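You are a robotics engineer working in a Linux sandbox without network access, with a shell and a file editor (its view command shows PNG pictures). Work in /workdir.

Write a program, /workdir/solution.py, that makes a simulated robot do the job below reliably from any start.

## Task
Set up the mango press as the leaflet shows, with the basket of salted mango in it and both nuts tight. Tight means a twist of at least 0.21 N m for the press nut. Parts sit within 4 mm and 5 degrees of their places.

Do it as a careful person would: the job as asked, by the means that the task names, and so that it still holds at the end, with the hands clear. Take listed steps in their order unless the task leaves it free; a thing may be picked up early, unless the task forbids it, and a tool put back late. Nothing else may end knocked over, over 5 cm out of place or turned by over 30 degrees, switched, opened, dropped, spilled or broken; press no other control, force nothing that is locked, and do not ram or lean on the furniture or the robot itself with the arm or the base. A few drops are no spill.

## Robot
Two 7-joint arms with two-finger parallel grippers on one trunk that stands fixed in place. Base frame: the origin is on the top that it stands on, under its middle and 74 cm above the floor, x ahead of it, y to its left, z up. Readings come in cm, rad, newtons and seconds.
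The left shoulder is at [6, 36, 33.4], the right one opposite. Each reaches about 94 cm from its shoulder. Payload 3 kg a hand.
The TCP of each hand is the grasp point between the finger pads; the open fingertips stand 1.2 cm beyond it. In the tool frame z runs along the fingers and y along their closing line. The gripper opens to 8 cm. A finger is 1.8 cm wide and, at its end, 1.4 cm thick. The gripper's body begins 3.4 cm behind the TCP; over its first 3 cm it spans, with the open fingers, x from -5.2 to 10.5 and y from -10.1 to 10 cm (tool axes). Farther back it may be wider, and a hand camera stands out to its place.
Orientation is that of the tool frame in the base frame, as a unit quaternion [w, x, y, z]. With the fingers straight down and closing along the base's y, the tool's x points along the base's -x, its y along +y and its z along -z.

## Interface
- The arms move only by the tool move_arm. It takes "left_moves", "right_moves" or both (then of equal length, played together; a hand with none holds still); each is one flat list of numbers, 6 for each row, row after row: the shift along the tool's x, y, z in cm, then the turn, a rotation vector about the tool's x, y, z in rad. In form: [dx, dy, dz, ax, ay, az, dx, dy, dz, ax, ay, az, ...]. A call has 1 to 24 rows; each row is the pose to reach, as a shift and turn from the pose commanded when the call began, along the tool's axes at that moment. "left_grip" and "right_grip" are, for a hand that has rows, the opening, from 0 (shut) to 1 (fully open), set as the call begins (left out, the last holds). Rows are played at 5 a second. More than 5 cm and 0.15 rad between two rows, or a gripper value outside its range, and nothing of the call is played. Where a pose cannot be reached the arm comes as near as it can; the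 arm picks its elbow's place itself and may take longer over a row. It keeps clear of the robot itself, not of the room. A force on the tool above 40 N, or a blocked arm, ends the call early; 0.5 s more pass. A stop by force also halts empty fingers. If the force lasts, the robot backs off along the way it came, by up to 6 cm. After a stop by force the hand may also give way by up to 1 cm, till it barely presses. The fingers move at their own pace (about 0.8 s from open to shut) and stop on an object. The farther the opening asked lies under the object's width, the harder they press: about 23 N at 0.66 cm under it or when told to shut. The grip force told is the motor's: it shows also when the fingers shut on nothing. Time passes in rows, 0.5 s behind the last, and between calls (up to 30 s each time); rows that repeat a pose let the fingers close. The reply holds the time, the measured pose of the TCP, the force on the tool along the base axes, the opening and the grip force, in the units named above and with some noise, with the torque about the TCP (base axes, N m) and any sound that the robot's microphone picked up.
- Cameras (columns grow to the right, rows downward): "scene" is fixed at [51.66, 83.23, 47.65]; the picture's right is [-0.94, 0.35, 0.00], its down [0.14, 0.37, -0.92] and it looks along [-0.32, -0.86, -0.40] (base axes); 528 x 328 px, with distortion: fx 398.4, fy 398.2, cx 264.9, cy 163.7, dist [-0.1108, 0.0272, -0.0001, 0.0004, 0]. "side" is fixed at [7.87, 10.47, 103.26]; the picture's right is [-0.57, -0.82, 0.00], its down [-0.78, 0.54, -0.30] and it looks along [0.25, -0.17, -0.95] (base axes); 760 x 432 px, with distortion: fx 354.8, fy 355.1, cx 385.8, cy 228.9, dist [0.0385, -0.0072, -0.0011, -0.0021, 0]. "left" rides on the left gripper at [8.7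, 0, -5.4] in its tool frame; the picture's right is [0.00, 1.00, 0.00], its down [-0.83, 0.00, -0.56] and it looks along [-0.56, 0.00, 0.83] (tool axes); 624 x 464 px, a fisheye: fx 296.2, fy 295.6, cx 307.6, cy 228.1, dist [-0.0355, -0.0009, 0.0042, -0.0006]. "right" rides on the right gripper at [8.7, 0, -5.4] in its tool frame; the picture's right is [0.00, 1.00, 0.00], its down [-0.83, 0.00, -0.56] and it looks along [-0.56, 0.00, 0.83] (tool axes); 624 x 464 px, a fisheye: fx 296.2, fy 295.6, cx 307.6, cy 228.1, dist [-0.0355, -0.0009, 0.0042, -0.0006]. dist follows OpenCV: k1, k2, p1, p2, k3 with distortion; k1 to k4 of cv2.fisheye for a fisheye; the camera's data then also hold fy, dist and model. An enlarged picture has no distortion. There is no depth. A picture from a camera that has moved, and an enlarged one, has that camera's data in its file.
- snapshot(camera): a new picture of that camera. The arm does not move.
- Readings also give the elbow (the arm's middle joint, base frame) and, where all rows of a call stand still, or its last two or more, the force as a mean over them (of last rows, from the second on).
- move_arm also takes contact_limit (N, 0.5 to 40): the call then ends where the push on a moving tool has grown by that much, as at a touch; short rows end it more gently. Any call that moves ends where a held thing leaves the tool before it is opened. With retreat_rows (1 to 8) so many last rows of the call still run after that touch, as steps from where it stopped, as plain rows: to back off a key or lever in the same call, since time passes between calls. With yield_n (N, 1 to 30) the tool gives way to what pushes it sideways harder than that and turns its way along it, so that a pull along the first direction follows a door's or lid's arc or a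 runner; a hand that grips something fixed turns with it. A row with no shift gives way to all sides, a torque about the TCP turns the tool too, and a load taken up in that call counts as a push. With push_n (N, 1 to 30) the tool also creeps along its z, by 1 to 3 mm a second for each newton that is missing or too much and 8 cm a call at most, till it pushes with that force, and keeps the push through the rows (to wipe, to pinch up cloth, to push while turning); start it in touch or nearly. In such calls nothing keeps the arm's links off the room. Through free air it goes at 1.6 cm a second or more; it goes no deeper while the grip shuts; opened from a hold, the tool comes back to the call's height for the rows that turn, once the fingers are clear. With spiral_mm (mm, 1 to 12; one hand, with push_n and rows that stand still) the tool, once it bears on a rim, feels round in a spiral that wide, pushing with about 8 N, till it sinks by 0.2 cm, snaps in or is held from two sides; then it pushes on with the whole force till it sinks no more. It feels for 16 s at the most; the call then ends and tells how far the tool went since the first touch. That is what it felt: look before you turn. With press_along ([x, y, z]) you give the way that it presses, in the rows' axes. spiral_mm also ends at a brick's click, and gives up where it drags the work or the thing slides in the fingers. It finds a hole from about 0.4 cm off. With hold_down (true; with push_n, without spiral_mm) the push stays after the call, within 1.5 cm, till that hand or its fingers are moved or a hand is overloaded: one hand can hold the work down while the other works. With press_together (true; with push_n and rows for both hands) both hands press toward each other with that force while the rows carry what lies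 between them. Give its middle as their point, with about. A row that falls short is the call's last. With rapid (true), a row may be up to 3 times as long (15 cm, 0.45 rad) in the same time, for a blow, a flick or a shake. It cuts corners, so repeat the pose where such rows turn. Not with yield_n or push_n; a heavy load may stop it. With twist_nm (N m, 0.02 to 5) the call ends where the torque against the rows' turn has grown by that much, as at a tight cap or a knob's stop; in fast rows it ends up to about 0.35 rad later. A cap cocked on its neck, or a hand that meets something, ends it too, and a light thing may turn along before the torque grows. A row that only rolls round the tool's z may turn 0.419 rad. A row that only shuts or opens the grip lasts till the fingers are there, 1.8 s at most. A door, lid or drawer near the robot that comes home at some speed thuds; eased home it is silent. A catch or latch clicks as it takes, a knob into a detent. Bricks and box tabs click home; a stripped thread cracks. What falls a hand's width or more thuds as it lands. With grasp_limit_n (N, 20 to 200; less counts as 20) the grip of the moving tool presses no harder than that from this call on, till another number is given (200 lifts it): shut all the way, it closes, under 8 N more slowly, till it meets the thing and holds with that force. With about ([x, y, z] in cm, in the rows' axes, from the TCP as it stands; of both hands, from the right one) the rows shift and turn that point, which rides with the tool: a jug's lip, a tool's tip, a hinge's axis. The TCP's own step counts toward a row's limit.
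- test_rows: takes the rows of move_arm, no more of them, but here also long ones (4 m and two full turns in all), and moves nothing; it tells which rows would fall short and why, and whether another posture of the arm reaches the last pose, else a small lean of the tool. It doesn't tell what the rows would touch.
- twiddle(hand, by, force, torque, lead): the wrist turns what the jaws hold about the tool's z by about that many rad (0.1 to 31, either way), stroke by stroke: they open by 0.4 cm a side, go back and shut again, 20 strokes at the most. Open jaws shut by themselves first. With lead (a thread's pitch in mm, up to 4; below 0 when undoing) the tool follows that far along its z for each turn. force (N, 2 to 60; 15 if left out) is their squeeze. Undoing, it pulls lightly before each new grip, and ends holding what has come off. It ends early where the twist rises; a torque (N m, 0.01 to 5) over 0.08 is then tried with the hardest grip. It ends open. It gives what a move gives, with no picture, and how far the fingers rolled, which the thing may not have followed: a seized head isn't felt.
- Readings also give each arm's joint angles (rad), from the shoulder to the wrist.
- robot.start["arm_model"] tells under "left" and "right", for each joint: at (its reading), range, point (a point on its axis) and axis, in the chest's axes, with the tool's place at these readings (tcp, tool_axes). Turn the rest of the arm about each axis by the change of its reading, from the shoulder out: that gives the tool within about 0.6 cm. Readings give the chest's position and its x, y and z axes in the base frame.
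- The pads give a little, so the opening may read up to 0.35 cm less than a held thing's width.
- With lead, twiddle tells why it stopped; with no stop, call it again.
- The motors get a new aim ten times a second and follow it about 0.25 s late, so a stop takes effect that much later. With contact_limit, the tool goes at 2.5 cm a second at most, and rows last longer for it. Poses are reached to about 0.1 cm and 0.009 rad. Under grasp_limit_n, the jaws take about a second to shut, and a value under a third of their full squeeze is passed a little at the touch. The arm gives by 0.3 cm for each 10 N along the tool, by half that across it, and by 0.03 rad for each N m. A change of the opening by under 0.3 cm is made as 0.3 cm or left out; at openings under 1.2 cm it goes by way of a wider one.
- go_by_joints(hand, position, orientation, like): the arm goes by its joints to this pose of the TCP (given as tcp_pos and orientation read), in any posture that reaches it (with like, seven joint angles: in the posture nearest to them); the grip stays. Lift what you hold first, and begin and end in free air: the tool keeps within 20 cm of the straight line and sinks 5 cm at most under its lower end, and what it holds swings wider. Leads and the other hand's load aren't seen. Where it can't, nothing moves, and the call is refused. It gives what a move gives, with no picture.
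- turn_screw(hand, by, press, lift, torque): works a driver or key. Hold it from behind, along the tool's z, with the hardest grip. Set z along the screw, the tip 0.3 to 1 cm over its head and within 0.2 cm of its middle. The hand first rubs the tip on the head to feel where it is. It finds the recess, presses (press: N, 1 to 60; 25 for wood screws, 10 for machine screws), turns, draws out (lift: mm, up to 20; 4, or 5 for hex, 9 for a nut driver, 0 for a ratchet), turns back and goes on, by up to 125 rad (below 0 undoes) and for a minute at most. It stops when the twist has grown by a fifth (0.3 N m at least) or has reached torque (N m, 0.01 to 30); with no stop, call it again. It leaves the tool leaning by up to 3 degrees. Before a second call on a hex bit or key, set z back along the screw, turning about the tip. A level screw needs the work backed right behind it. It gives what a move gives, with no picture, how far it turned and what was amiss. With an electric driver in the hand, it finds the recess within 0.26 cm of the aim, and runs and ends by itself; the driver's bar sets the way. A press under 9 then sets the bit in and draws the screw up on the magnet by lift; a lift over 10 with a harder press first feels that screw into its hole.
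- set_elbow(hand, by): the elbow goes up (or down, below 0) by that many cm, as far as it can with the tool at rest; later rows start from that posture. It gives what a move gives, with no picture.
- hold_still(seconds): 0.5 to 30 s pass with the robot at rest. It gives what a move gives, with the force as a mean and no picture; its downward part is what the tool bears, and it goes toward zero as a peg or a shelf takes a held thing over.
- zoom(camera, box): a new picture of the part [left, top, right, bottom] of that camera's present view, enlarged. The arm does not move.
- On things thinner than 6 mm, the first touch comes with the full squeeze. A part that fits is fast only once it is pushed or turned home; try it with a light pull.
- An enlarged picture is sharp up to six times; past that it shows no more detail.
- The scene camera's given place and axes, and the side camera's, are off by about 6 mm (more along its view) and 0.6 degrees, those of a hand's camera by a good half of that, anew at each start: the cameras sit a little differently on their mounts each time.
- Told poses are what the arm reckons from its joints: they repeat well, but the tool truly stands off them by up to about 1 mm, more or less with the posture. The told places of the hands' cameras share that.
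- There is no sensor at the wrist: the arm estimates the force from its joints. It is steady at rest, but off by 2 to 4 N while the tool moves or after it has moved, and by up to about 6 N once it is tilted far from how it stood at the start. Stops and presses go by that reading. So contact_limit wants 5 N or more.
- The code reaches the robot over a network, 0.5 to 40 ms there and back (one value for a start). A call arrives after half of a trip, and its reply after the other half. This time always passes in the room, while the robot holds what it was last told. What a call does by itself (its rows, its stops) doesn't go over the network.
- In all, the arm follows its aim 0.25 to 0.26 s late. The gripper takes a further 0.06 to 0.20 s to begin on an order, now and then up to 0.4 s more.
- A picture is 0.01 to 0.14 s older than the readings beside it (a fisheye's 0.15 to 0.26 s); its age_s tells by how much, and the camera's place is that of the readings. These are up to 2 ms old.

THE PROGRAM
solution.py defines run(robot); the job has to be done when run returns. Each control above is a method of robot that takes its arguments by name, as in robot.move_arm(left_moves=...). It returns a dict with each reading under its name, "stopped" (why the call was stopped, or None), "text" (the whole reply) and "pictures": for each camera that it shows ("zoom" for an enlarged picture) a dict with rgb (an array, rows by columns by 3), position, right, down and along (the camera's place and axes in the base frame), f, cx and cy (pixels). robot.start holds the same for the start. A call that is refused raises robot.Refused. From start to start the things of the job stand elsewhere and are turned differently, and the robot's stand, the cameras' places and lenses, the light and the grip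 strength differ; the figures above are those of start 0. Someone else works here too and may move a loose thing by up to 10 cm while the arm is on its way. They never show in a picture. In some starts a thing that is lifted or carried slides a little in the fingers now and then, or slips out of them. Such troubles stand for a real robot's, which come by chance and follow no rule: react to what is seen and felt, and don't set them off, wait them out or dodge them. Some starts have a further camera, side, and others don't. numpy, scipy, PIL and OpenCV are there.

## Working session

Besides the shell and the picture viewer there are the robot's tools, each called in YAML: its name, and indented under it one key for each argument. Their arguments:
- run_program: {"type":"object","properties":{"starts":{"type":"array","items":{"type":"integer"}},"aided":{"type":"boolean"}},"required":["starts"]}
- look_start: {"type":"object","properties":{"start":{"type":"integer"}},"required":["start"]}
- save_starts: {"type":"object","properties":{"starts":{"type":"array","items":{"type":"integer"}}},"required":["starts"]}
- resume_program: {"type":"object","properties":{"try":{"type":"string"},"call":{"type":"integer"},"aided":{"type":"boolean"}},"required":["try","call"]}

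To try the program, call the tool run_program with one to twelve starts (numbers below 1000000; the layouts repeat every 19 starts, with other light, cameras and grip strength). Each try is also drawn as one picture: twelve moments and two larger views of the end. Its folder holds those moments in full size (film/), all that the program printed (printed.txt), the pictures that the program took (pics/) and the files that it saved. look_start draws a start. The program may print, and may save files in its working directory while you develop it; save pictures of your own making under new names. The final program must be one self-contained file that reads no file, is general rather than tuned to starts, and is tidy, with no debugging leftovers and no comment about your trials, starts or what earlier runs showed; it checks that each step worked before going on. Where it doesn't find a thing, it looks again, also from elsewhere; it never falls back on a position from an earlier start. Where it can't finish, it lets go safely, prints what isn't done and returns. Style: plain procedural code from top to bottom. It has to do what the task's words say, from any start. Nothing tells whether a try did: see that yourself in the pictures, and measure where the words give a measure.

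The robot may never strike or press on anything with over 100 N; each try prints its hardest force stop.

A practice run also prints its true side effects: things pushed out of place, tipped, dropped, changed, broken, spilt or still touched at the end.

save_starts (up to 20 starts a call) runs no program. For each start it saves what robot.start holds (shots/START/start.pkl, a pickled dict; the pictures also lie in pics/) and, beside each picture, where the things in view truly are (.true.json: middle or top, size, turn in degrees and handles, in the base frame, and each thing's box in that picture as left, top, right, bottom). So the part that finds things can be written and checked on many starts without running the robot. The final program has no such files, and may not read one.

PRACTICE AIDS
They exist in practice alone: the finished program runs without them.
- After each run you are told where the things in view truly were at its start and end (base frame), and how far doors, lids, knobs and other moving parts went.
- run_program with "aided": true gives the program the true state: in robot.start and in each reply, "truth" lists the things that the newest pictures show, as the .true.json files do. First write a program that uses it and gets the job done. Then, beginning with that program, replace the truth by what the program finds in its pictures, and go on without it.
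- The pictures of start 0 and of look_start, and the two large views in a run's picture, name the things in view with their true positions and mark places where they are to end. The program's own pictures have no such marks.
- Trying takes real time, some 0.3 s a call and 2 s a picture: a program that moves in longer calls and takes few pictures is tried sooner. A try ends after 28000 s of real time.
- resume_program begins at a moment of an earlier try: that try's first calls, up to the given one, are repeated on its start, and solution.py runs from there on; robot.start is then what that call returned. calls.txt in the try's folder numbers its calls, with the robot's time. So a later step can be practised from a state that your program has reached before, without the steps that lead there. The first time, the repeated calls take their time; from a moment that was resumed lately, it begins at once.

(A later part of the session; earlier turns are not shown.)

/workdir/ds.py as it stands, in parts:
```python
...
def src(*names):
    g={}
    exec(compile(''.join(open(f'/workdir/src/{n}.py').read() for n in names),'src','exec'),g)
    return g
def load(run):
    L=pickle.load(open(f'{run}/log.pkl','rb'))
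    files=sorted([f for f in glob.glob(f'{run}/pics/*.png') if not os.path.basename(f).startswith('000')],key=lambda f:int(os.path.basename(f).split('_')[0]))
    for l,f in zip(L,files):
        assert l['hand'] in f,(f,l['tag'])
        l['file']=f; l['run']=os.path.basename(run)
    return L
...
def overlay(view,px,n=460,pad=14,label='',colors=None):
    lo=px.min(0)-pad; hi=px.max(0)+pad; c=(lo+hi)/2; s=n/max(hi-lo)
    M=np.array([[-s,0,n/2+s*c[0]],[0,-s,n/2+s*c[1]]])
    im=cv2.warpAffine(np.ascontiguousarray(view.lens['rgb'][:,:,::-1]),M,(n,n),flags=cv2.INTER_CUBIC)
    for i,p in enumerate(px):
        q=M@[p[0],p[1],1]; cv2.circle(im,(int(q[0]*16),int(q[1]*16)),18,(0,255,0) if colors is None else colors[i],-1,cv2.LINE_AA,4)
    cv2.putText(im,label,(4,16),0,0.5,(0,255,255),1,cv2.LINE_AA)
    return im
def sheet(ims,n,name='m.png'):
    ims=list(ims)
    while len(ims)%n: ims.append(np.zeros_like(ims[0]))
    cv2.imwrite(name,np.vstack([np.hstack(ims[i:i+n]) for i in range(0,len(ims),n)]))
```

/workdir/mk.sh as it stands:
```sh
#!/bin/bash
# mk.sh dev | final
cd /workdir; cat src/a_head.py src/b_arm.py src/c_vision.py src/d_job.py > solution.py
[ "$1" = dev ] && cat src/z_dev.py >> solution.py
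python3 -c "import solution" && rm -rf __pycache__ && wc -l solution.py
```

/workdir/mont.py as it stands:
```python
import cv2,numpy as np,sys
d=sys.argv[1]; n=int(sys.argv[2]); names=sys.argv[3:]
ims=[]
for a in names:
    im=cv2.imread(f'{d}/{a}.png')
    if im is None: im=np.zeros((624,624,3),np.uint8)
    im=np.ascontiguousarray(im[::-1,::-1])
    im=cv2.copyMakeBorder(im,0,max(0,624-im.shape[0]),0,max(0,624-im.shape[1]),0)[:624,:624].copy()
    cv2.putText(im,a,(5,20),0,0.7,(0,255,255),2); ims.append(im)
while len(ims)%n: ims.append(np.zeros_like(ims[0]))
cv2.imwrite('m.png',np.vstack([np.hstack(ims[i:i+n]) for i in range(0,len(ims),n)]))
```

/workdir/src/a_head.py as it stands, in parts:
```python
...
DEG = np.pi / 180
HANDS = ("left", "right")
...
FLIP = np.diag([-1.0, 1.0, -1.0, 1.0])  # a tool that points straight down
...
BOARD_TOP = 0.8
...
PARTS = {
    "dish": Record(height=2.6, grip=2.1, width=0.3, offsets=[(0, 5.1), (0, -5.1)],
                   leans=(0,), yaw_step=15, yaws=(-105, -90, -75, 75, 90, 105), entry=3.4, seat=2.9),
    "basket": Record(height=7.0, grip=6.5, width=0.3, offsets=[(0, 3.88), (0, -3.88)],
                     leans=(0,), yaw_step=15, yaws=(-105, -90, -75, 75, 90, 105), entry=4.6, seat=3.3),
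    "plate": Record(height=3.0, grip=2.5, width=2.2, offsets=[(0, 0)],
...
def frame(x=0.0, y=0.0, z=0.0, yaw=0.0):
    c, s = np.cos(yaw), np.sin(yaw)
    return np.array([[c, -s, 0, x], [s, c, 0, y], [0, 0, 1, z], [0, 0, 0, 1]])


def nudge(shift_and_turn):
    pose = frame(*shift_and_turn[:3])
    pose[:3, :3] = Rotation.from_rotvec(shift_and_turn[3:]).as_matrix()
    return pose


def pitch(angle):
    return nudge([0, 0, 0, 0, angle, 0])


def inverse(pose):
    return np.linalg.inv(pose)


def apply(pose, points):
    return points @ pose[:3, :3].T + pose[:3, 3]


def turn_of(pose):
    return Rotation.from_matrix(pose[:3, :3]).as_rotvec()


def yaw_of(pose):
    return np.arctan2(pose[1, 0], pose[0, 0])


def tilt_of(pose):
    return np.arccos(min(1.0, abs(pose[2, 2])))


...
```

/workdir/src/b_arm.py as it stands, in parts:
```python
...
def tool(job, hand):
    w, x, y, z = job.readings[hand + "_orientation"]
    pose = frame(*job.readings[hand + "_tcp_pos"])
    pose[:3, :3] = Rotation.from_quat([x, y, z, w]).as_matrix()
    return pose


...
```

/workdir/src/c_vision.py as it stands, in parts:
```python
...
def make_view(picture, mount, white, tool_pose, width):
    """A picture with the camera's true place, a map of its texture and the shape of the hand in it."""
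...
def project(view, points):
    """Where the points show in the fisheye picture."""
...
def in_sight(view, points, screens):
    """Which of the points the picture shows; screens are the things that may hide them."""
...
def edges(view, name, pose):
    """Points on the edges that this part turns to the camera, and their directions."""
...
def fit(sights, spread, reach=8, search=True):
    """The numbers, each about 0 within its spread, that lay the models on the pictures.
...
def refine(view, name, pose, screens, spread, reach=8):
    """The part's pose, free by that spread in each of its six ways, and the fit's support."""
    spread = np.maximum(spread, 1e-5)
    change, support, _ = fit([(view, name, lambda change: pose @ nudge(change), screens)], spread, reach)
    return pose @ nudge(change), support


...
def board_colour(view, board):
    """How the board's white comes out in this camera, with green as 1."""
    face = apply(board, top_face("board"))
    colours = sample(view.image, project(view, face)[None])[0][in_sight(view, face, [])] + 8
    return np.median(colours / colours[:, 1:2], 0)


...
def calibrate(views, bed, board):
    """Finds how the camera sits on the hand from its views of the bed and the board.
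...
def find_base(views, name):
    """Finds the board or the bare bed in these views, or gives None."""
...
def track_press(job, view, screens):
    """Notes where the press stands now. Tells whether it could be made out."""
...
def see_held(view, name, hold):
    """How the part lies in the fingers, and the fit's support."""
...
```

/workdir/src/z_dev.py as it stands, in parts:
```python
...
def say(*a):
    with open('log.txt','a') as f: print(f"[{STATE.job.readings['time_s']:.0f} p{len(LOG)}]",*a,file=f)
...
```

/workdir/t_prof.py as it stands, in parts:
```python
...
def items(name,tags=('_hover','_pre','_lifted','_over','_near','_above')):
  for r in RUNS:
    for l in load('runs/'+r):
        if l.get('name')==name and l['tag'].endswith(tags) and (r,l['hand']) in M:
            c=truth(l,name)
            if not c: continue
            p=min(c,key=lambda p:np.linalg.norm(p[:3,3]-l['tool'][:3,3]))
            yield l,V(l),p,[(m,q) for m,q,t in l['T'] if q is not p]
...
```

View /workdir/runs/049_start107/film.png

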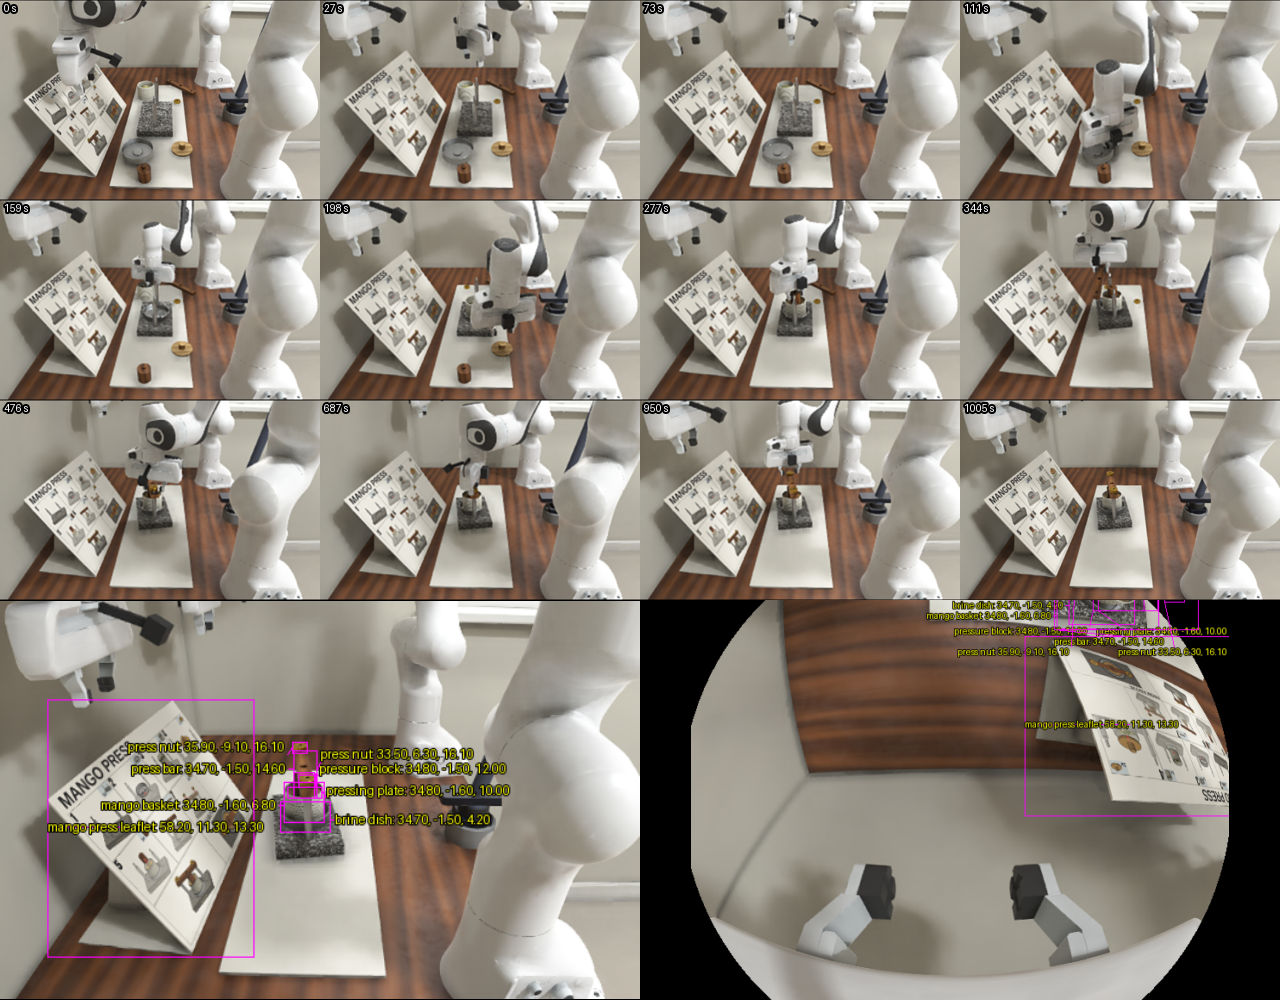

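```bash
cd /workdir && python3 mont.py runs/049_start107/pics 3 282_left 287_left 294_left 298_left 309_left 314_left && python3 -c "
import cv2; im=cv2.imread('m.png'); im=__import__('numpy').vstack([im[:464],im[624:624+464]]); cv2.imwrite('m.png',cv2.resize(im,None,fx=.8,fy=.8))"; sed -n 258,300p runs/049_start107/calls.txt | awk '{printf "%s:%s:%s ", $1,$2,$4} END{print ""}'
cat >> src/z_dev.py <<'E'


def watch(name):
    f=globals()[name]
    def g(job,hand,*a,**k):
        r=f(job,hand,*a,**k)
        q=job.readings; say('   ',name,hand,q[hand+'_tcp_pos'],round(yaw_of(tool(job,hand)@FLIP)/DEG),'open',q[hand+'_opening'],q[hand+'_wrist_force'],r)
        return r
    globals()[name]=g
if os.path.exists('/workdir/watch'):
    for n in('move','roll','set_jaws'): watch(n)
E
touch watch; ./mk.sh dev
```

```text
258:332.0:move_arm 259:335.5:move_arm 260:336.5:hold_still 261:336.5:snapshot 262:338.9:move_arm 263:340.7:move_arm 264:341.8:hold_still 265:341.8:snapshot 266:343.9:hold_still 267:344.6:move_arm 268:349.2:move_arm 269:354.5:move_arm 270:358.1:move_arm 271:359.2:move_arm 272:361.8:move_arm 273:362.8:hold_still 274:362.8:snapshot 275:363.3:test_rows 276:365.9:move_arm 277:367.2:move_arm 278:368.2:hold_still 279:368.2:snapshot 280:369.0:test_rows 281:371.5:move_arm 282:372.8:move_arm 283:373.8:hold_still 284:373.9:snapshot 285:374.3:test_rows 286:374.3:test_rows 287:374.4:test_rows 288:374.4:test_rows 289:374.4:test_rows 290:374.4:test_rows 291:374.4:test_rows 292:374.5:test_rows 293:374.5:test_rows 294:374.5:test_rows 295:374.5:test_rows 296:374.6:test_rows 297:374.6:test_rows 298:374.6:test_rows 299:374.6:test_rows 300:374.6:test_rows 
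1360 solution.py
```

View /workdir/m.png

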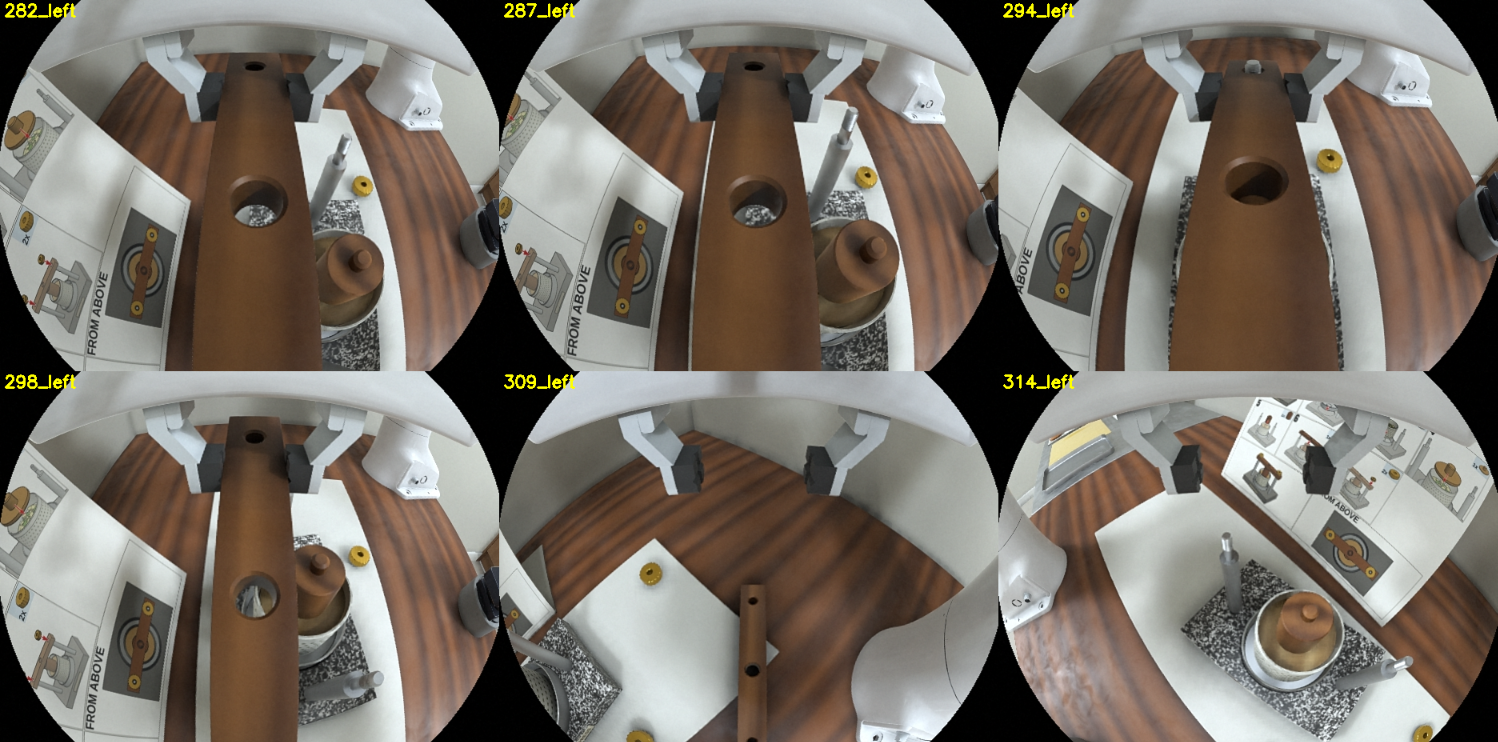

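run_program:
  starts: [107,104,102]
  aided: true

```text
start 107: the program ran to its end; ended at 964 s after 532 calls; force stops 0; side effects: none; picture: runs/050_start107/film.png
truly, at the start (base frame, cm): brine dish middle [38.2, 22.8, 2.1], turned -90.0 degrees; mango basket middle [38.8, -16.2, 4.3], turned -90.0 degrees; pressing plate middle [23.4, 20.7, 2.3], turned -173.0 degrees; pressure block middle [35.0, 33.3, 3.5], turned 157.0 degrees; press bar middle [21.7, -26.1, 1.6], turned -48.0 degrees; press nut middle [23.9, -10.8, 1.5], turned 155.0 degrees; press nut middle [39.2, -25.6, 1.5], turned 177.0 degrees; mango press leaflet middle [58.2, 11.3, 13.3], turned -93.0 degrees; press bed middle [33.0, 3.3, 8.6], turned -90.0 degrees; press work board middle [33.0, 3.3, 0.4], turned -90.0 degrees
truly, at the end (base frame, cm): brine dish middle [33.0, 3.4, 4.2], turned -121.0 degrees; mango basket middle [33.1, 3.4, 6.8], turned -88.0 degrees; pressing plate middle [33.2, 3.3, 10.0], turned -149.0 degrees; pressure block middle [33.1, 3.3, 12.0], turned 167.0 degrees; press bar middle [33.0, 3.3, 14.6], turned -91.0 degrees; press nut middle [33.0, 11.2, 16.1], turned 146.0 degrees; press nut middle [32.9, -4.4, 16.1], turned -125.0 degrees; mango press leaflet middle [58.2, 11.3, 13.3], turned -93.0 degrees
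The mango press is set up, and both nuts are tight.

start 104: the program ran to its end; ended at 902 s after 516 calls; force stops 0; side effects: none; picture: runs/050_start104/film.png
truly, at the start (base frame, cm): brine dish middle [38.2, 12.8, 2.1], turned -90.0 degrees; mango basket middle [38.8, -26.2, 4.3], turned -90.0 degrees; pressing plate middle [27.5, 13.2, 2.3], turned 171.0 degrees; pressure block middle [38.3, 21.9, 3.5], turned -70.0 degrees; press bar middle [23.8, -28.9, 1.6], turned -90.0 degrees; press nut middle [43.3, -35.7, 1.5], turned -82.0 degrees; press nut middle [31.5, -28.1, 1.5], turned 119.0 degrees; mango press leaflet middle [58.6, 3.4, 13.3], turned -87.0 degrees; press bed middle [33.0, -6.7, 8.6], turned -90.0 degrees; press work board middle [33.0, -6.7, 0.4], turned -90.0 degrees
truly, at the end (base frame, cm): brine dish middle [33.0, -6.6, 4.2], turned -34.0 degrees; mango basket middle [33.0, -6.6, 6.8], turned -29.0 degrees; pressing plate middle [33.0, -6.6, 10.0], turned -165.0 degrees; pressure block middle [33.0, -6.7, 12.0], turned -50.0 degrees; press bar middle [33.0, -6.6, 14.6], turned -91.0 degrees; press nut middle [32.8, -14.5, 16.1], turned 48.0 degrees; press nut middle [33.1, 1.1, 16.1], turned 114.0 degrees; mango press leaflet middle [58.6, 3.4, 13.3], turned -87.0 degrees
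Trying the dish again: the dish has been moved.
The mango press is set up, and both nuts are tight.

start 102: the program ran to its end; ended at 912 s after 501 calls; force stops 0; side effects: none; picture: runs/050_start102/film.png
truly, at the start (base frame, cm): brine dish middle [38.2, 22.8, 2.1], turned -90.0 degrees; mango basket middle [38.8, -16.2, 4.3], turned -90.0 degrees; pressing plate middle [21.6, 22.0, 2.3], turned 5.0 degrees; pressure block middle [26.0, 31.6, 3.5], turned -90.0 degrees; press bar middle [23.8, -18.9, 1.6], turned -90.0 degrees; press nut middle [30.9, -20.9, 1.5], turned -31.0 degrees; press nut middle [39.6, -27.1, 1.5], turned 117.0 degrees; mango press leaflet middle [57.4, 3.0, 13.3], turned -92.0 degrees; press bed middle [33.0, 3.3, 8.6], turned -90.0 degrees; press work board middle [33.0, 3.3, 0.4], turned -90.0 degrees
truly, at the end (base frame, cm): brine dish middle [32.9, 3.3, 4.2], turned -124.0 degrees; mango basket middle [33.0, 3.3, 6.8], turned -93.0 degrees; pressing plate middle [32.9, 3.3, 10.0], turned 29.0 degrees; pressure block middle [32.9, 3.3, 12.0], turned -80.0 degrees; press bar middle [32.9, 3.3, 14.6], turned -91.0 degrees; press nut middle [33.0, 11.1, 16.1], turned -59.0 degrees; press nut middle [32.9, -4.5, 16.1], turned 173.0 degrees; mango press leaflet middle [57.4, 3.0, 13.3], turned -92.0 degrees
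The mango press is set up, and both nuts are tight.
```

```bash
cd /workdir
cat > probe.py <<'E'
def run(robot):
    s=robot.start
    print({k:v for k,v in s.items() if k.startswith(('left_','right_','stopped','time')) and 'joint' not in k and 'elbow' not in k})
    robot.hold_still(seconds=0.5)
    for cam in ('left','right','scene'):
        r=robot.snapshot(camera=cam)
    print([(t['name'],t['centre'],t['yaw'],t['tilt']) for t in r.get('truth',[]) if t['name'] in ('press bar','press nut','press bed','brine dish')])
E
cp probe.py solution.py; sed -n 236,262p runs/049_start107/calls.txt | awk '{printf "%s:%s:%s ", $1,$2,$4} END{print ""}'
```

```text
236:305.7:move_arm 237:306.4:move_arm 238:307.2:move_arm 239:308.2:hold_still 240:308.2:snapshot 241:312.1:move_arm 242:312.8:move_arm 243:313.5:move_arm 244:314.2:move_arm 245:315.3:move_arm 246:318.5:move_arm 247:319.2:move_arm 248:322.3:move_arm 249:323.3:hold_still 250:323.4:snapshot 251:324.2:move_arm 252:325.7:move_arm 253:326.8:hold_still 254:326.8:snapshot 255:329.8:move_arm 256:330.6:move_arm 257:331.3:move_arm 258:332.0:move_arm 259:335.5:move_arm 260:336.5:hold_still 261:336.5:snapshot 262:338.9:move_arm 
```

resume_program:
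  try: "049_start104"
  call: 465
  aided: true

```text
start 104: the program ran to its end; ended at 861 s after 4 calls; force stops 0; side effects: none; picture: runs/051_start104/film.png
truly, at the start (base frame, cm): brine dish middle [38.2, 12.8, 2.1], turned -90.0 degrees; mango basket middle [38.8, -26.2, 4.3], turned -90.0 degrees; pressing plate middle [27.5, 13.2, 2.3], turned 171.0 degrees; pressure block middle [38.3, 21.9, 3.5], turned -70.0 degrees; press bar middle [23.8, -28.9, 1.6], turned -90.0 degrees; press nut middle [43.3, -35.7, 1.5], turned -82.0 degrees; press nut middle [31.5, -28.1, 1.5], turned 119.0 degrees; mango press leaflet middle [58.6, 3.4, 13.3], turned -87.0 degrees; press bed middle [33.0, -6.7, 8.6], turned -90.0 degrees; press work board middle [33.0, -6.7, 0.4], turned -90.0 degrees
truly, at the end (base frame, cm): brine dish middle [32.7, -6.6, 4.2], turned -120.0 degrees; mango basket middle [32.6, -6.7, 6.8], turned -60.0 degrees; pressing plate middle [32.6, -6.7, 10.0], turned -150.0 degrees; pressure block middle [32.5, -6.7, 12.0], turned -50.0 degrees; press bar middle [32.6, -6.6, 14.6], turned -91.0 degrees; press nut middle [32.8, 1.2, 16.1], turned -9.0 degrees; press nut middle [32.5, -14.4, 16.1], turned 114.0 degrees; press bed middle [32.7, -6.6, 8.6], turned -91.0 degrees; press work board middle [33.0, -6.7, 0.4], turned -90.0 degrees; mango press leaflet middle [58.6, 3.4, 13.3], turned -87.0 degrees
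{'stopped': None, 'time_s': 860.2, 'left_tcp_pos': [32.88, -14.11, 17.3], 'left_orientation': [-0.001, 0.722, 0.692, 0.0], 'left_wrist_force': [-1.3, -0.3, 1.4], 'left_wrist_torque': [0.32, -0.15, -0.16], 'left_opening': 4.91, 'left_gripper_force': 0.0, 'right_tcp_pos': [57.99, -25.99, 38.98], 'right_orientation': [-0.001, -0.004, 1.0, 0.003], 'right_wrist_force': [2.4, -0.6, -0.3], 'right_wrist_torque': [-0.02, 0.19, 0.06], 'right_opening': 4.94, 'right_gripper_force': 0.0}
[('brine dish', [32.7, -6.6, 4.2], -120.0, 0), ('press bar', [32.6, -6.6, 14.6], -91.0, 0), ('press nut', [32.8, 1.2, 16.1], -9.0, 0), ('press nut', [32.5, -14.4, 16.1], 114.0, 0), ('press bed', [32.7, -6.6, 8.6], -91.0, 0)]
```

resume_program:
  try: "049_start104"
  call: 468
  aided: true

```text
start 104: the program ran to its end; ended at 867 s after 4 calls; force stops 0; side effects: none; picture: runs/052_start104/film.png
truly, at the start (base frame, cm): brine dish middle [38.2, 12.8, 2.1], turned -90.0 degrees; mango basket middle [38.8, -26.2, 4.3], turned -90.0 degrees; pressing plate middle [27.5, 13.2, 2.3], turned 171.0 degrees; pressure block middle [38.3, 21.9, 3.5], turned -70.0 degrees; press bar middle [23.8, -28.9, 1.6], turned -90.0 degrees; press nut middle [43.3, -35.7, 1.5], turned -82.0 degrees; press nut middle [31.5, -28.1, 1.5], turned 119.0 degrees; mango press leaflet middle [58.6, 3.4, 13.3], turned -87.0 degrees; press bed middle [33.0, -6.7, 8.6], turned -90.0 degrees; press work board middle [33.0, -6.7, 0.4], turned -90.0 degrees
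truly, at the end (base frame, cm): brine dish middle [31.8, -6.5, 4.2], turned -125.0 degrees; mango basket middle [31.8, -6.6, 6.8], turned -65.0 degrees; pressing plate middle [31.7, -6.6, 10.0], turned -155.0 degrees; pressure block middle [31.7, -6.6, 12.0], turned -55.0 degrees; press bar middle [31.7, -6.5, 14.6], turned -96.0 degrees; press nut middle [32.7, 1.2, 16.1], turned -14.0 degrees; press nut middle [31.0, -14.3, 16.1], turned 108.0 degrees; press bed middle [31.8, -6.5, 8.6], turned -96.0 degrees; press work board middle [33.0, -6.7, 0.4], turned -90.0 degrees; mango press leaflet middle [58.6, 3.4, 13.3], turned -87.0 degrees
{'stopped': None, 'time_s': 865.6, 'left_tcp_pos': [32.94, -14.92, 17.5], 'left_orientation': [0.01, 0.97, -0.241, 0.007], 'left_wrist_force': [1.0, 0.5, 2.1], 'left_mean force': [2.65, -1.33, 2.44], 'left_wrist_torque': [-0.09, 0.11, -0.1], 'left_opening': 4.88, 'left_gripper_force': 0.1, 'right_tcp_pos': [57.99, -25.97, 38.98], 'right_orientation': [-0.001, -0.004, 1.0, 0.004], 'right_wrist_force': [2.4, -0.7, -0.3], 'right_mean force': [2.46, -0.67, -0.34], 'right_wrist_torque': [-0.02, 0.19, 0.06], 'right_opening': 4.94, 'right_gripper_force': 0.1}
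[('brine dish', [31.8, -6.5, 4.2], -125.0, 0), ('press bar', [31.7, -6.5, 14.6], -96.0, 0), ('press nut', [32.7, 1.2, 16.1], -14.0, 0), ('press nut', [31.0, -14.3, 16.1], 108.0, 0), ('press bed', [31.8, -6.5, 8.6], -96.0, 0)]
```

```bash
cd /workdir
cat runs/049_start107/pics/294_left.json; echo; cat > un.py <<'E'
"""views from an unaided run's pictures"""
import ds,json,glob,os,numpy as np,cv2
globals().update(ds.src('a_head','b_arm','c_vision','d_job'))
def told(p):
    T=np.eye(4); T[:3]=np.column_stack([p[k] for k in("right","down","along","position")]); return T
def getpic(f):
    j=json.load(open(f[:-4]+'.json')); j['rgb']=cv2.imread(f)[:,:,::-1].copy(); return j
_l=ds.load('runs/048_start88'); CAM={l['hand']:inverse(l['tool'])@told(l['pic']) for l in _l[:2]}
def setup(run):
    F=sorted(f for f in glob.glob(f'runs/{run}/pics/*.png') if not os.path.basename(f).startswith('000'))
    job=Record(mount={h:np.eye(4) for h in HANDS},white={h:np.ones(3) for h in HANDS},built=[],loose=[],upset=None)
    def V(f,w=8):
        if not f.endswith('png'): f=glob.glob(f'runs/{run}/pics/{f}_*.png')[0]
        h='left' if 'left' in f else 'right'; p=getpic(f); return make_view(p,job.mount[h],job.white[h],told(p)@inverse(CAM[h]),w)
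    S=[V(f) for f in F[:2]]; job.board=find_base(S,'board')
    for h,v in zip(HANDS,S): job.white[h]=v.white=board_colour(v,job.board)
    job.bed=find_base(S,'bed')
    for h,v,fs in (('right',S[1],F[2:5]),('left',S[0],F[5:8])):
        job.mount[h],job.bed,job.board,s=calibrate([v]+[V(f) for f in fs],job.bed,job.board)
    return job,V
def seat(name,y=0): return frame(0,y,PARTS[name].seat-BOARD_TOP,90*DEG)
r2=lambda a:np.round(a,2).tolist()
E
cat > t_107.py <<'E'
from un import *
job,V=setup('049_start107'); print(r2(job.bed[:3,3]))
job.built=[(n,seat(n)) for n in('dish','basket','plate','block')]
ims=[]
v=V('282',2.8); best=None
for x in (0,-3,3,-5.5,5.5,-8,8):
    for lean in (0,-8,8,-14,14):
        grip=1.4+1.2*(np.cos(lean*DEG)-1)+.9*abs(np.sin(lean*DEG)); h=pitch(lean*DEG)@frame(x,0,grip)@FLIP
        if tilt_of(v.tool@h)>3*DEG: continue
        h,s=see_held(v,'bar',h)
        if best is None or s>best[0]: best=(s,h,x,lean)
print(best[0],best[2:]); hold=best[1]
for f in ('282','287','294','298'):
    v=V(f,2.8); h,s=see_held(v,'bar',hold); P=v.tool@h
    wide,sw=refine(v,'bar',v.tool@hold,[],[.3,.1,.5,.005,.15,.02],18)
    ok=track_press(job,v,[('bar',P)])
    print(f,'tool',r2(v.tool[:3,3]),'bar',r2(P[:3,3]),r2(turn_of(h@inverse(hold))/DEG),round(s,2),'wide',r2(wide[:3,3]),round(tilt_of(wide)/DEG,1),round(sw,2),'bed',ok,r2(job.bed[:3,3]),round(yaw_of(job.bed)/DEG,1))
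    if s>.45: hold=h
    ims.append(ds.overlay(v,project(v,np.vstack([apply(P,edges(v,'bar',P)[0])]))[in_sight(v,apply(P,edges(v,'bar',P)[0]),[])],n=440,label=f))
ds.sheet(ims,4)
E
python3 t_107.py
```

```text
{"position": [33.31, 6.33, 21.46], "right": [0.9997, -0.0252, 0.0059], "down": [-0.0242, -0.8282, 0.5599], "along": [-0.0092, -0.5598, -0.8285], "f": 296.2, "cx": 307.6, "cy": 228.1, "fy": 295.6, "dist": [-0.0355, -0.0009, 0.0042, -0.0006], "model": "fisheye", "age_s": 0.183}
[33.07, 3.28, 0.8]
0.7620521509963317 (5.5, 0)
282 tool [39.32, -2.11, 20.97] bar [39.38, 3.44, 19.62] [-0.0, 0.0, -0.0] 0.76 wide [39.38, 3.44, 19.62] 0.0 0.76 bed True [33.17, 3.27, 0.82] -0.8
287 tool [39.04, -2.26, 18.63] bar [39.1, 3.27, 17.26] [0.01, -0.08, -0.03] 0.77 wide [39.1, 3.27, 17.26] 0.0 0.77 bed True [33.23, 3.28, 0.84] -1.2
294 tool [33.1, -2.25, 16.06] bar [32.99, 3.44, 14.59] [0.01, 1.88, -1.87] 0.42 wide [33.31, 3.06, 15.7] 9.8 0.37 bed True [33.14, 3.31, 0.86] -0.2
298 tool [38.89, -2.3, 20.91] bar [38.98, 2.95, 19.87] [-0.01, -0.26, -0.89] 0.33 wide [39.11, 2.62, 19.27] 4.1 0.41 bed True [34.75, -1.49, 0.83] 8.9
```

```bash
cd /workdir && cat >> t_107.py <<'E'
ims=[]
for f in ('294','298'):
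    v=V(f,2.8); out=[]
    for a in range(-24,25,4):
        h0=pitch(a*DEG)@hold
        t,s,n=fit([(v,'bar',lambda t:v.tool@nudge(t)@h0,[])],[.3,.08,.4,.004,.04,.02],18)
        P=v.tool@nudge(t)@h0; out.append((round(s,2),a,r2(turn_of(nudge(t)@h0@inverse(hold))/DEG),r2(t[:3]),r2(apply(P,np.array([[-7.8,0,0],[7.8,0,0]]))),P))
    out.sort(key=lambda o:-o[0]); [print(f,o[:5]) for o in out[:2]]
    P=out[0][5]; pts=apply(P,edges(v,'bar',P)[0]); ims.append(ds.overlay(v,project(v,pts)[in_sight(v,pts,[])],n=600,label=f))
ds.sheet(ims,2)
E
python3 t_107.py | tail -4; grep -h "held bar" runs/04[78]*/log.txt runs/050*/log.txt | awk '{print $5,$6,$7,$8,$9,$10,$12,$13}' | awk 'NR%3==0' | head -24
```

```text
294 (np.float64(0.74), 4, [-0.02, 7.73, 0.35], [-0.01, 0.0, -0.03], [[33.49, 11.13, 16.57], [33.13, -4.32, 14.44]])
294 (np.float64(0.74), 8, [-0.01, 7.65, 0.33], [-0.02, 0.01, -0.03], [[33.49, 11.12, 16.56], [33.14, -4.33, 14.45]])
298 (np.float64(0.78), -20, [0.03, -13.02, 0.23], [-0.04, -0.0, 0.4], [[39.21, 10.36, 16.22], [38.9, -4.85, 19.7]])
298 (np.float64(0.78), -16, [0.02, -13.03, 0.24], [-0.04, -0.0, 0.39], [[39.21, 10.36, 16.22], [38.9, -4.85, 19.7]])
[0.1, 0.14, 1.33] [-0.0, -0.05, 0.01] 13.84 0.71
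[0.05, 0.15, 1.35] [-0.01, 0.13, 0.1] 13.83 0.71
[-0.01, 0.02, 2.1] [0.01, -0.02, 0.11] 13.82 0.72
[3.22, -0.02, 1.25] [-0.01, -0.2, -0.05] 16.52 0.75
[3.24, 0.02, 1.27] [0.0, -0.04, 0.08] 15.07 0.76
[0.09, 0.02, 1.31] [0.0, 0.0, 0.03] 17.36 0.63
[0.08, 0.01, 1.37] [0.01, 0.12, 0.07] 17.4 0.78
[-2.98, -0.04, 1.39] [-0.0, 0.07, 0.03] 17.33 0.72
[0.08, 0.11, 1.3] [0.0, -0.04, 0.0] 17.26 0.72
[0.1, 0.13, 1.32] [-0.0, -0.04, -0.01] 17.27 0.73
[0.17, 0.09, 1.35] [0.0, -0.36, -0.17] 19.61 0.67
[-2.97, 0.03, 1.38] [0.01, -0.05, 0.41] 19.61 0.62
[-0.05, 0.07, 2.04] [0.01, 0.06, 0.15] 19.03 0.69
[-3.03, 0.06, 1.39] [0.01, 0.96, 0.76] 19.75 0.57
[0.06, 0.08, 1.31] [-0.01, 0.4, 0.08] 19.7 0.66
[0.1, 0.14, 1.27] [-0.0, -0.15, -0.02] 19.84 0.69
[0.1, 0.14, 1.27] [-0.01, -0.19, -0.02] 19.58 0.67
[5.48, 0.06, 1.71] [-0.01, -2.8, -0.39] 19.39 0.77
[-3.06, -0.04, 1.32] [0.03, 0.45, 0.06] 19.84 0.64
[-3.06, -0.0, 1.31] [-0.0, 0.17, 0.44] 19.83 0.66
[5.57, 0.1, 1.34] [-0.02, -0.41, -0.44] 19.67 0.74
```

View /workdir/m.png

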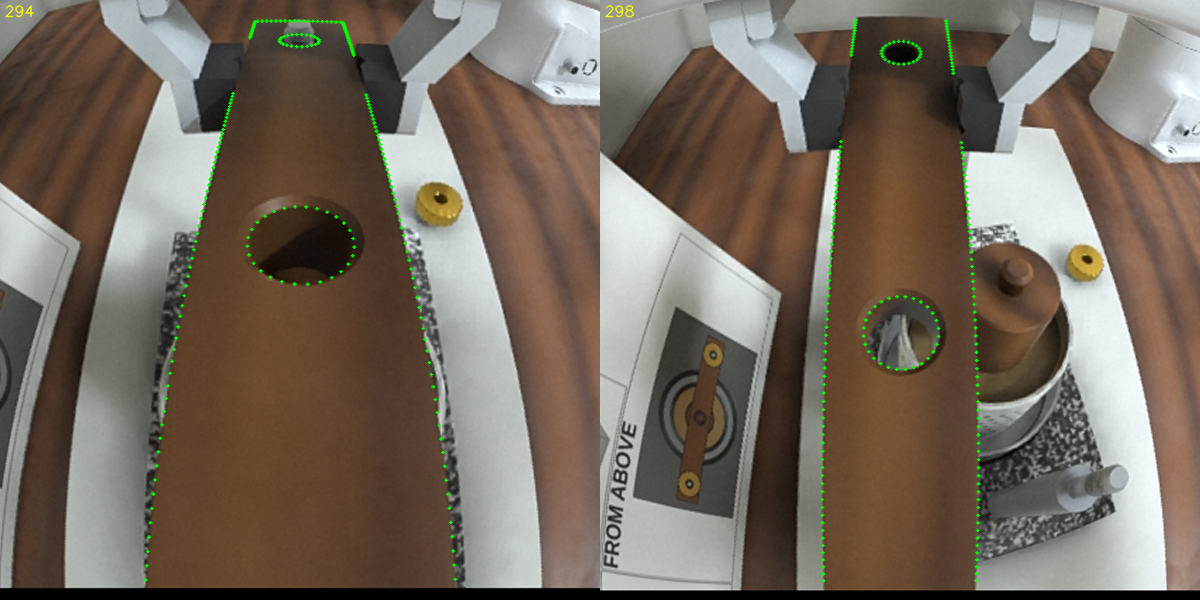

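```bash
cd /workdir && cat > t_bar.py <<'E'
import ds,glob,numpy as np,os,pickle
globals().update(ds.src('a_head','b_arm','c_vision','d_job'))
for run in sorted(glob.glob('runs/032*')+glob.glob('runs/04[78]*')+glob.glob('runs/050*')):
    L=ds.load(run); out=[]; x=None
    for a,b in zip(L,L[1:]):
        if (len(a['built'])==3 and a['tag']=='sits_well') or (len(a['built'])==4 and a['tag'] in('line_up','sits_well')):
            out.append(f"{a['tag'][0]}{a['hand'][0]} {yaw_of(b['bed'])/DEG:5.1f}")
            if a['tag']=='line_up': x=a['plan']['hold'][0,3]; yaw=yaw_of(a['tool']@FLIP)/DEG
    if x is not None: print(run[5:],f'x {x:4.1f} yaw {yaw:4.0f}',' | '.join(out))
E
python3 t_bar.py
```

```text
032_start37 x  0.1 yaw  -90 sr   0.1 | ll  -0.1 | ll  -0.0 | sl   0.1
032_start41 x  0.1 yaw  -90 sr  -0.0 | ll   0.3 | ll   0.3 | sl   0.0
032_start57 x  0.1 yaw  -90 sl   0.1 | ll   0.3 | ll   0.3 | ll   0.3 | ll   0.3 | sl   0.2
032_start59 x  0.0 yaw  -90 sr  -0.1 | ll  -0.2 | ll  -0.1 | ll  -0.0 | ll  -0.1 | sl   0.2
032_start60 x  0.1 yaw  -90 sr   0.1 | ll  -0.0 | ll   0.0 | sl  -0.0
032_start62 x  0.1 yaw  -90 sr   0.0 | ll   0.1 | ll   0.2 | ll   0.1 | ll   0.3 | sl   0.1
032_start69 x  5.4 yaw  -91 sr  -0.0 | ll  -0.3 | ll  -0.5 | sl  -0.0
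032_start73 x -3.2 yaw  -90 sr  -0.1 | ll  -0.3 | ll  -0.3 | sl  -0.0
047_start75 x  0.1 yaw  -90 sr   0.0 | ll   0.1 | ll   0.2 | sl   0.1
047_start76 x  0.1 yaw  -90 sl  -0.2 | ll  -0.1 | ll   0.1 | sl   0.1
047_start77 x  0.0 yaw  -90 sr   0.2 | ll   0.1 | ll   0.1 | sl   0.1
047_start78 x  3.3 yaw  -90 sr   0.2 | ll  -0.2 | ll  -0.5 | ll  -0.3 | ll  -0.5 | sl   0.0
047_start79 x  0.1 yaw  -90 sr   0.1 | ll  -0.0 | ll   0.0 | sl   0.0
047_start81 x  0.1 yaw  -90 sr   0.1 | ll   0.1 | ll   0.2 | sl   0.1
047_start82 x -3.0 yaw  -90 sl   0.0 | ll   0.0 | ll  -0.1 | sl   0.1
048_start76 x  0.1 yaw  -90 sl  -0.1 | ll   0.1 | ll   0.2 | ll   0.2 | ll   0.1 | sl   0.1
048_start80 x  0.2 yaw  -90 sr   0.4 | ll   0.1 | ll   0.2 | sl   0.0
048_start83 x -3.0 yaw  -89 sr   0.3 | ll   0.2 | ll   0.4 | sl   0.1
048_start84 x -0.1 yaw  -90 sl   0.1 | ll   0.1 | ll   0.2 | sl   0.0
048_start85 x -3.0 yaw  -89 sl  -0.0 | ll   0.2 | ll   0.1 | sl  -0.1
048_start86 x  0.1 yaw  -90 sr   0.2 | ll   0.1 | ll   0.1 | sl  -0.0
048_start87 x  0.1 yaw  -90 sr   0.2 | ll   0.1 | ll   0.1 | ll   0.1 | ll   0.1 | sl   0.0
048_start88 x  5.5 yaw  -90 sr   0.1 | ll  -0.0 | ll  -0.0 | sl   0.1
050_start102 x -3.1 yaw  -90 sr  -0.1 | ll   0.2 | ll   0.2 | sl   0.1
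050_start104 x -3.1 yaw  -89 sr  -0.0 | ll   0.2 | ll   0.3 | sl   0.2
050_start107 x  5.6 yaw  -90 sr   0.5 | ll   0.2 | ll   0.2 | sl  -0.0
```

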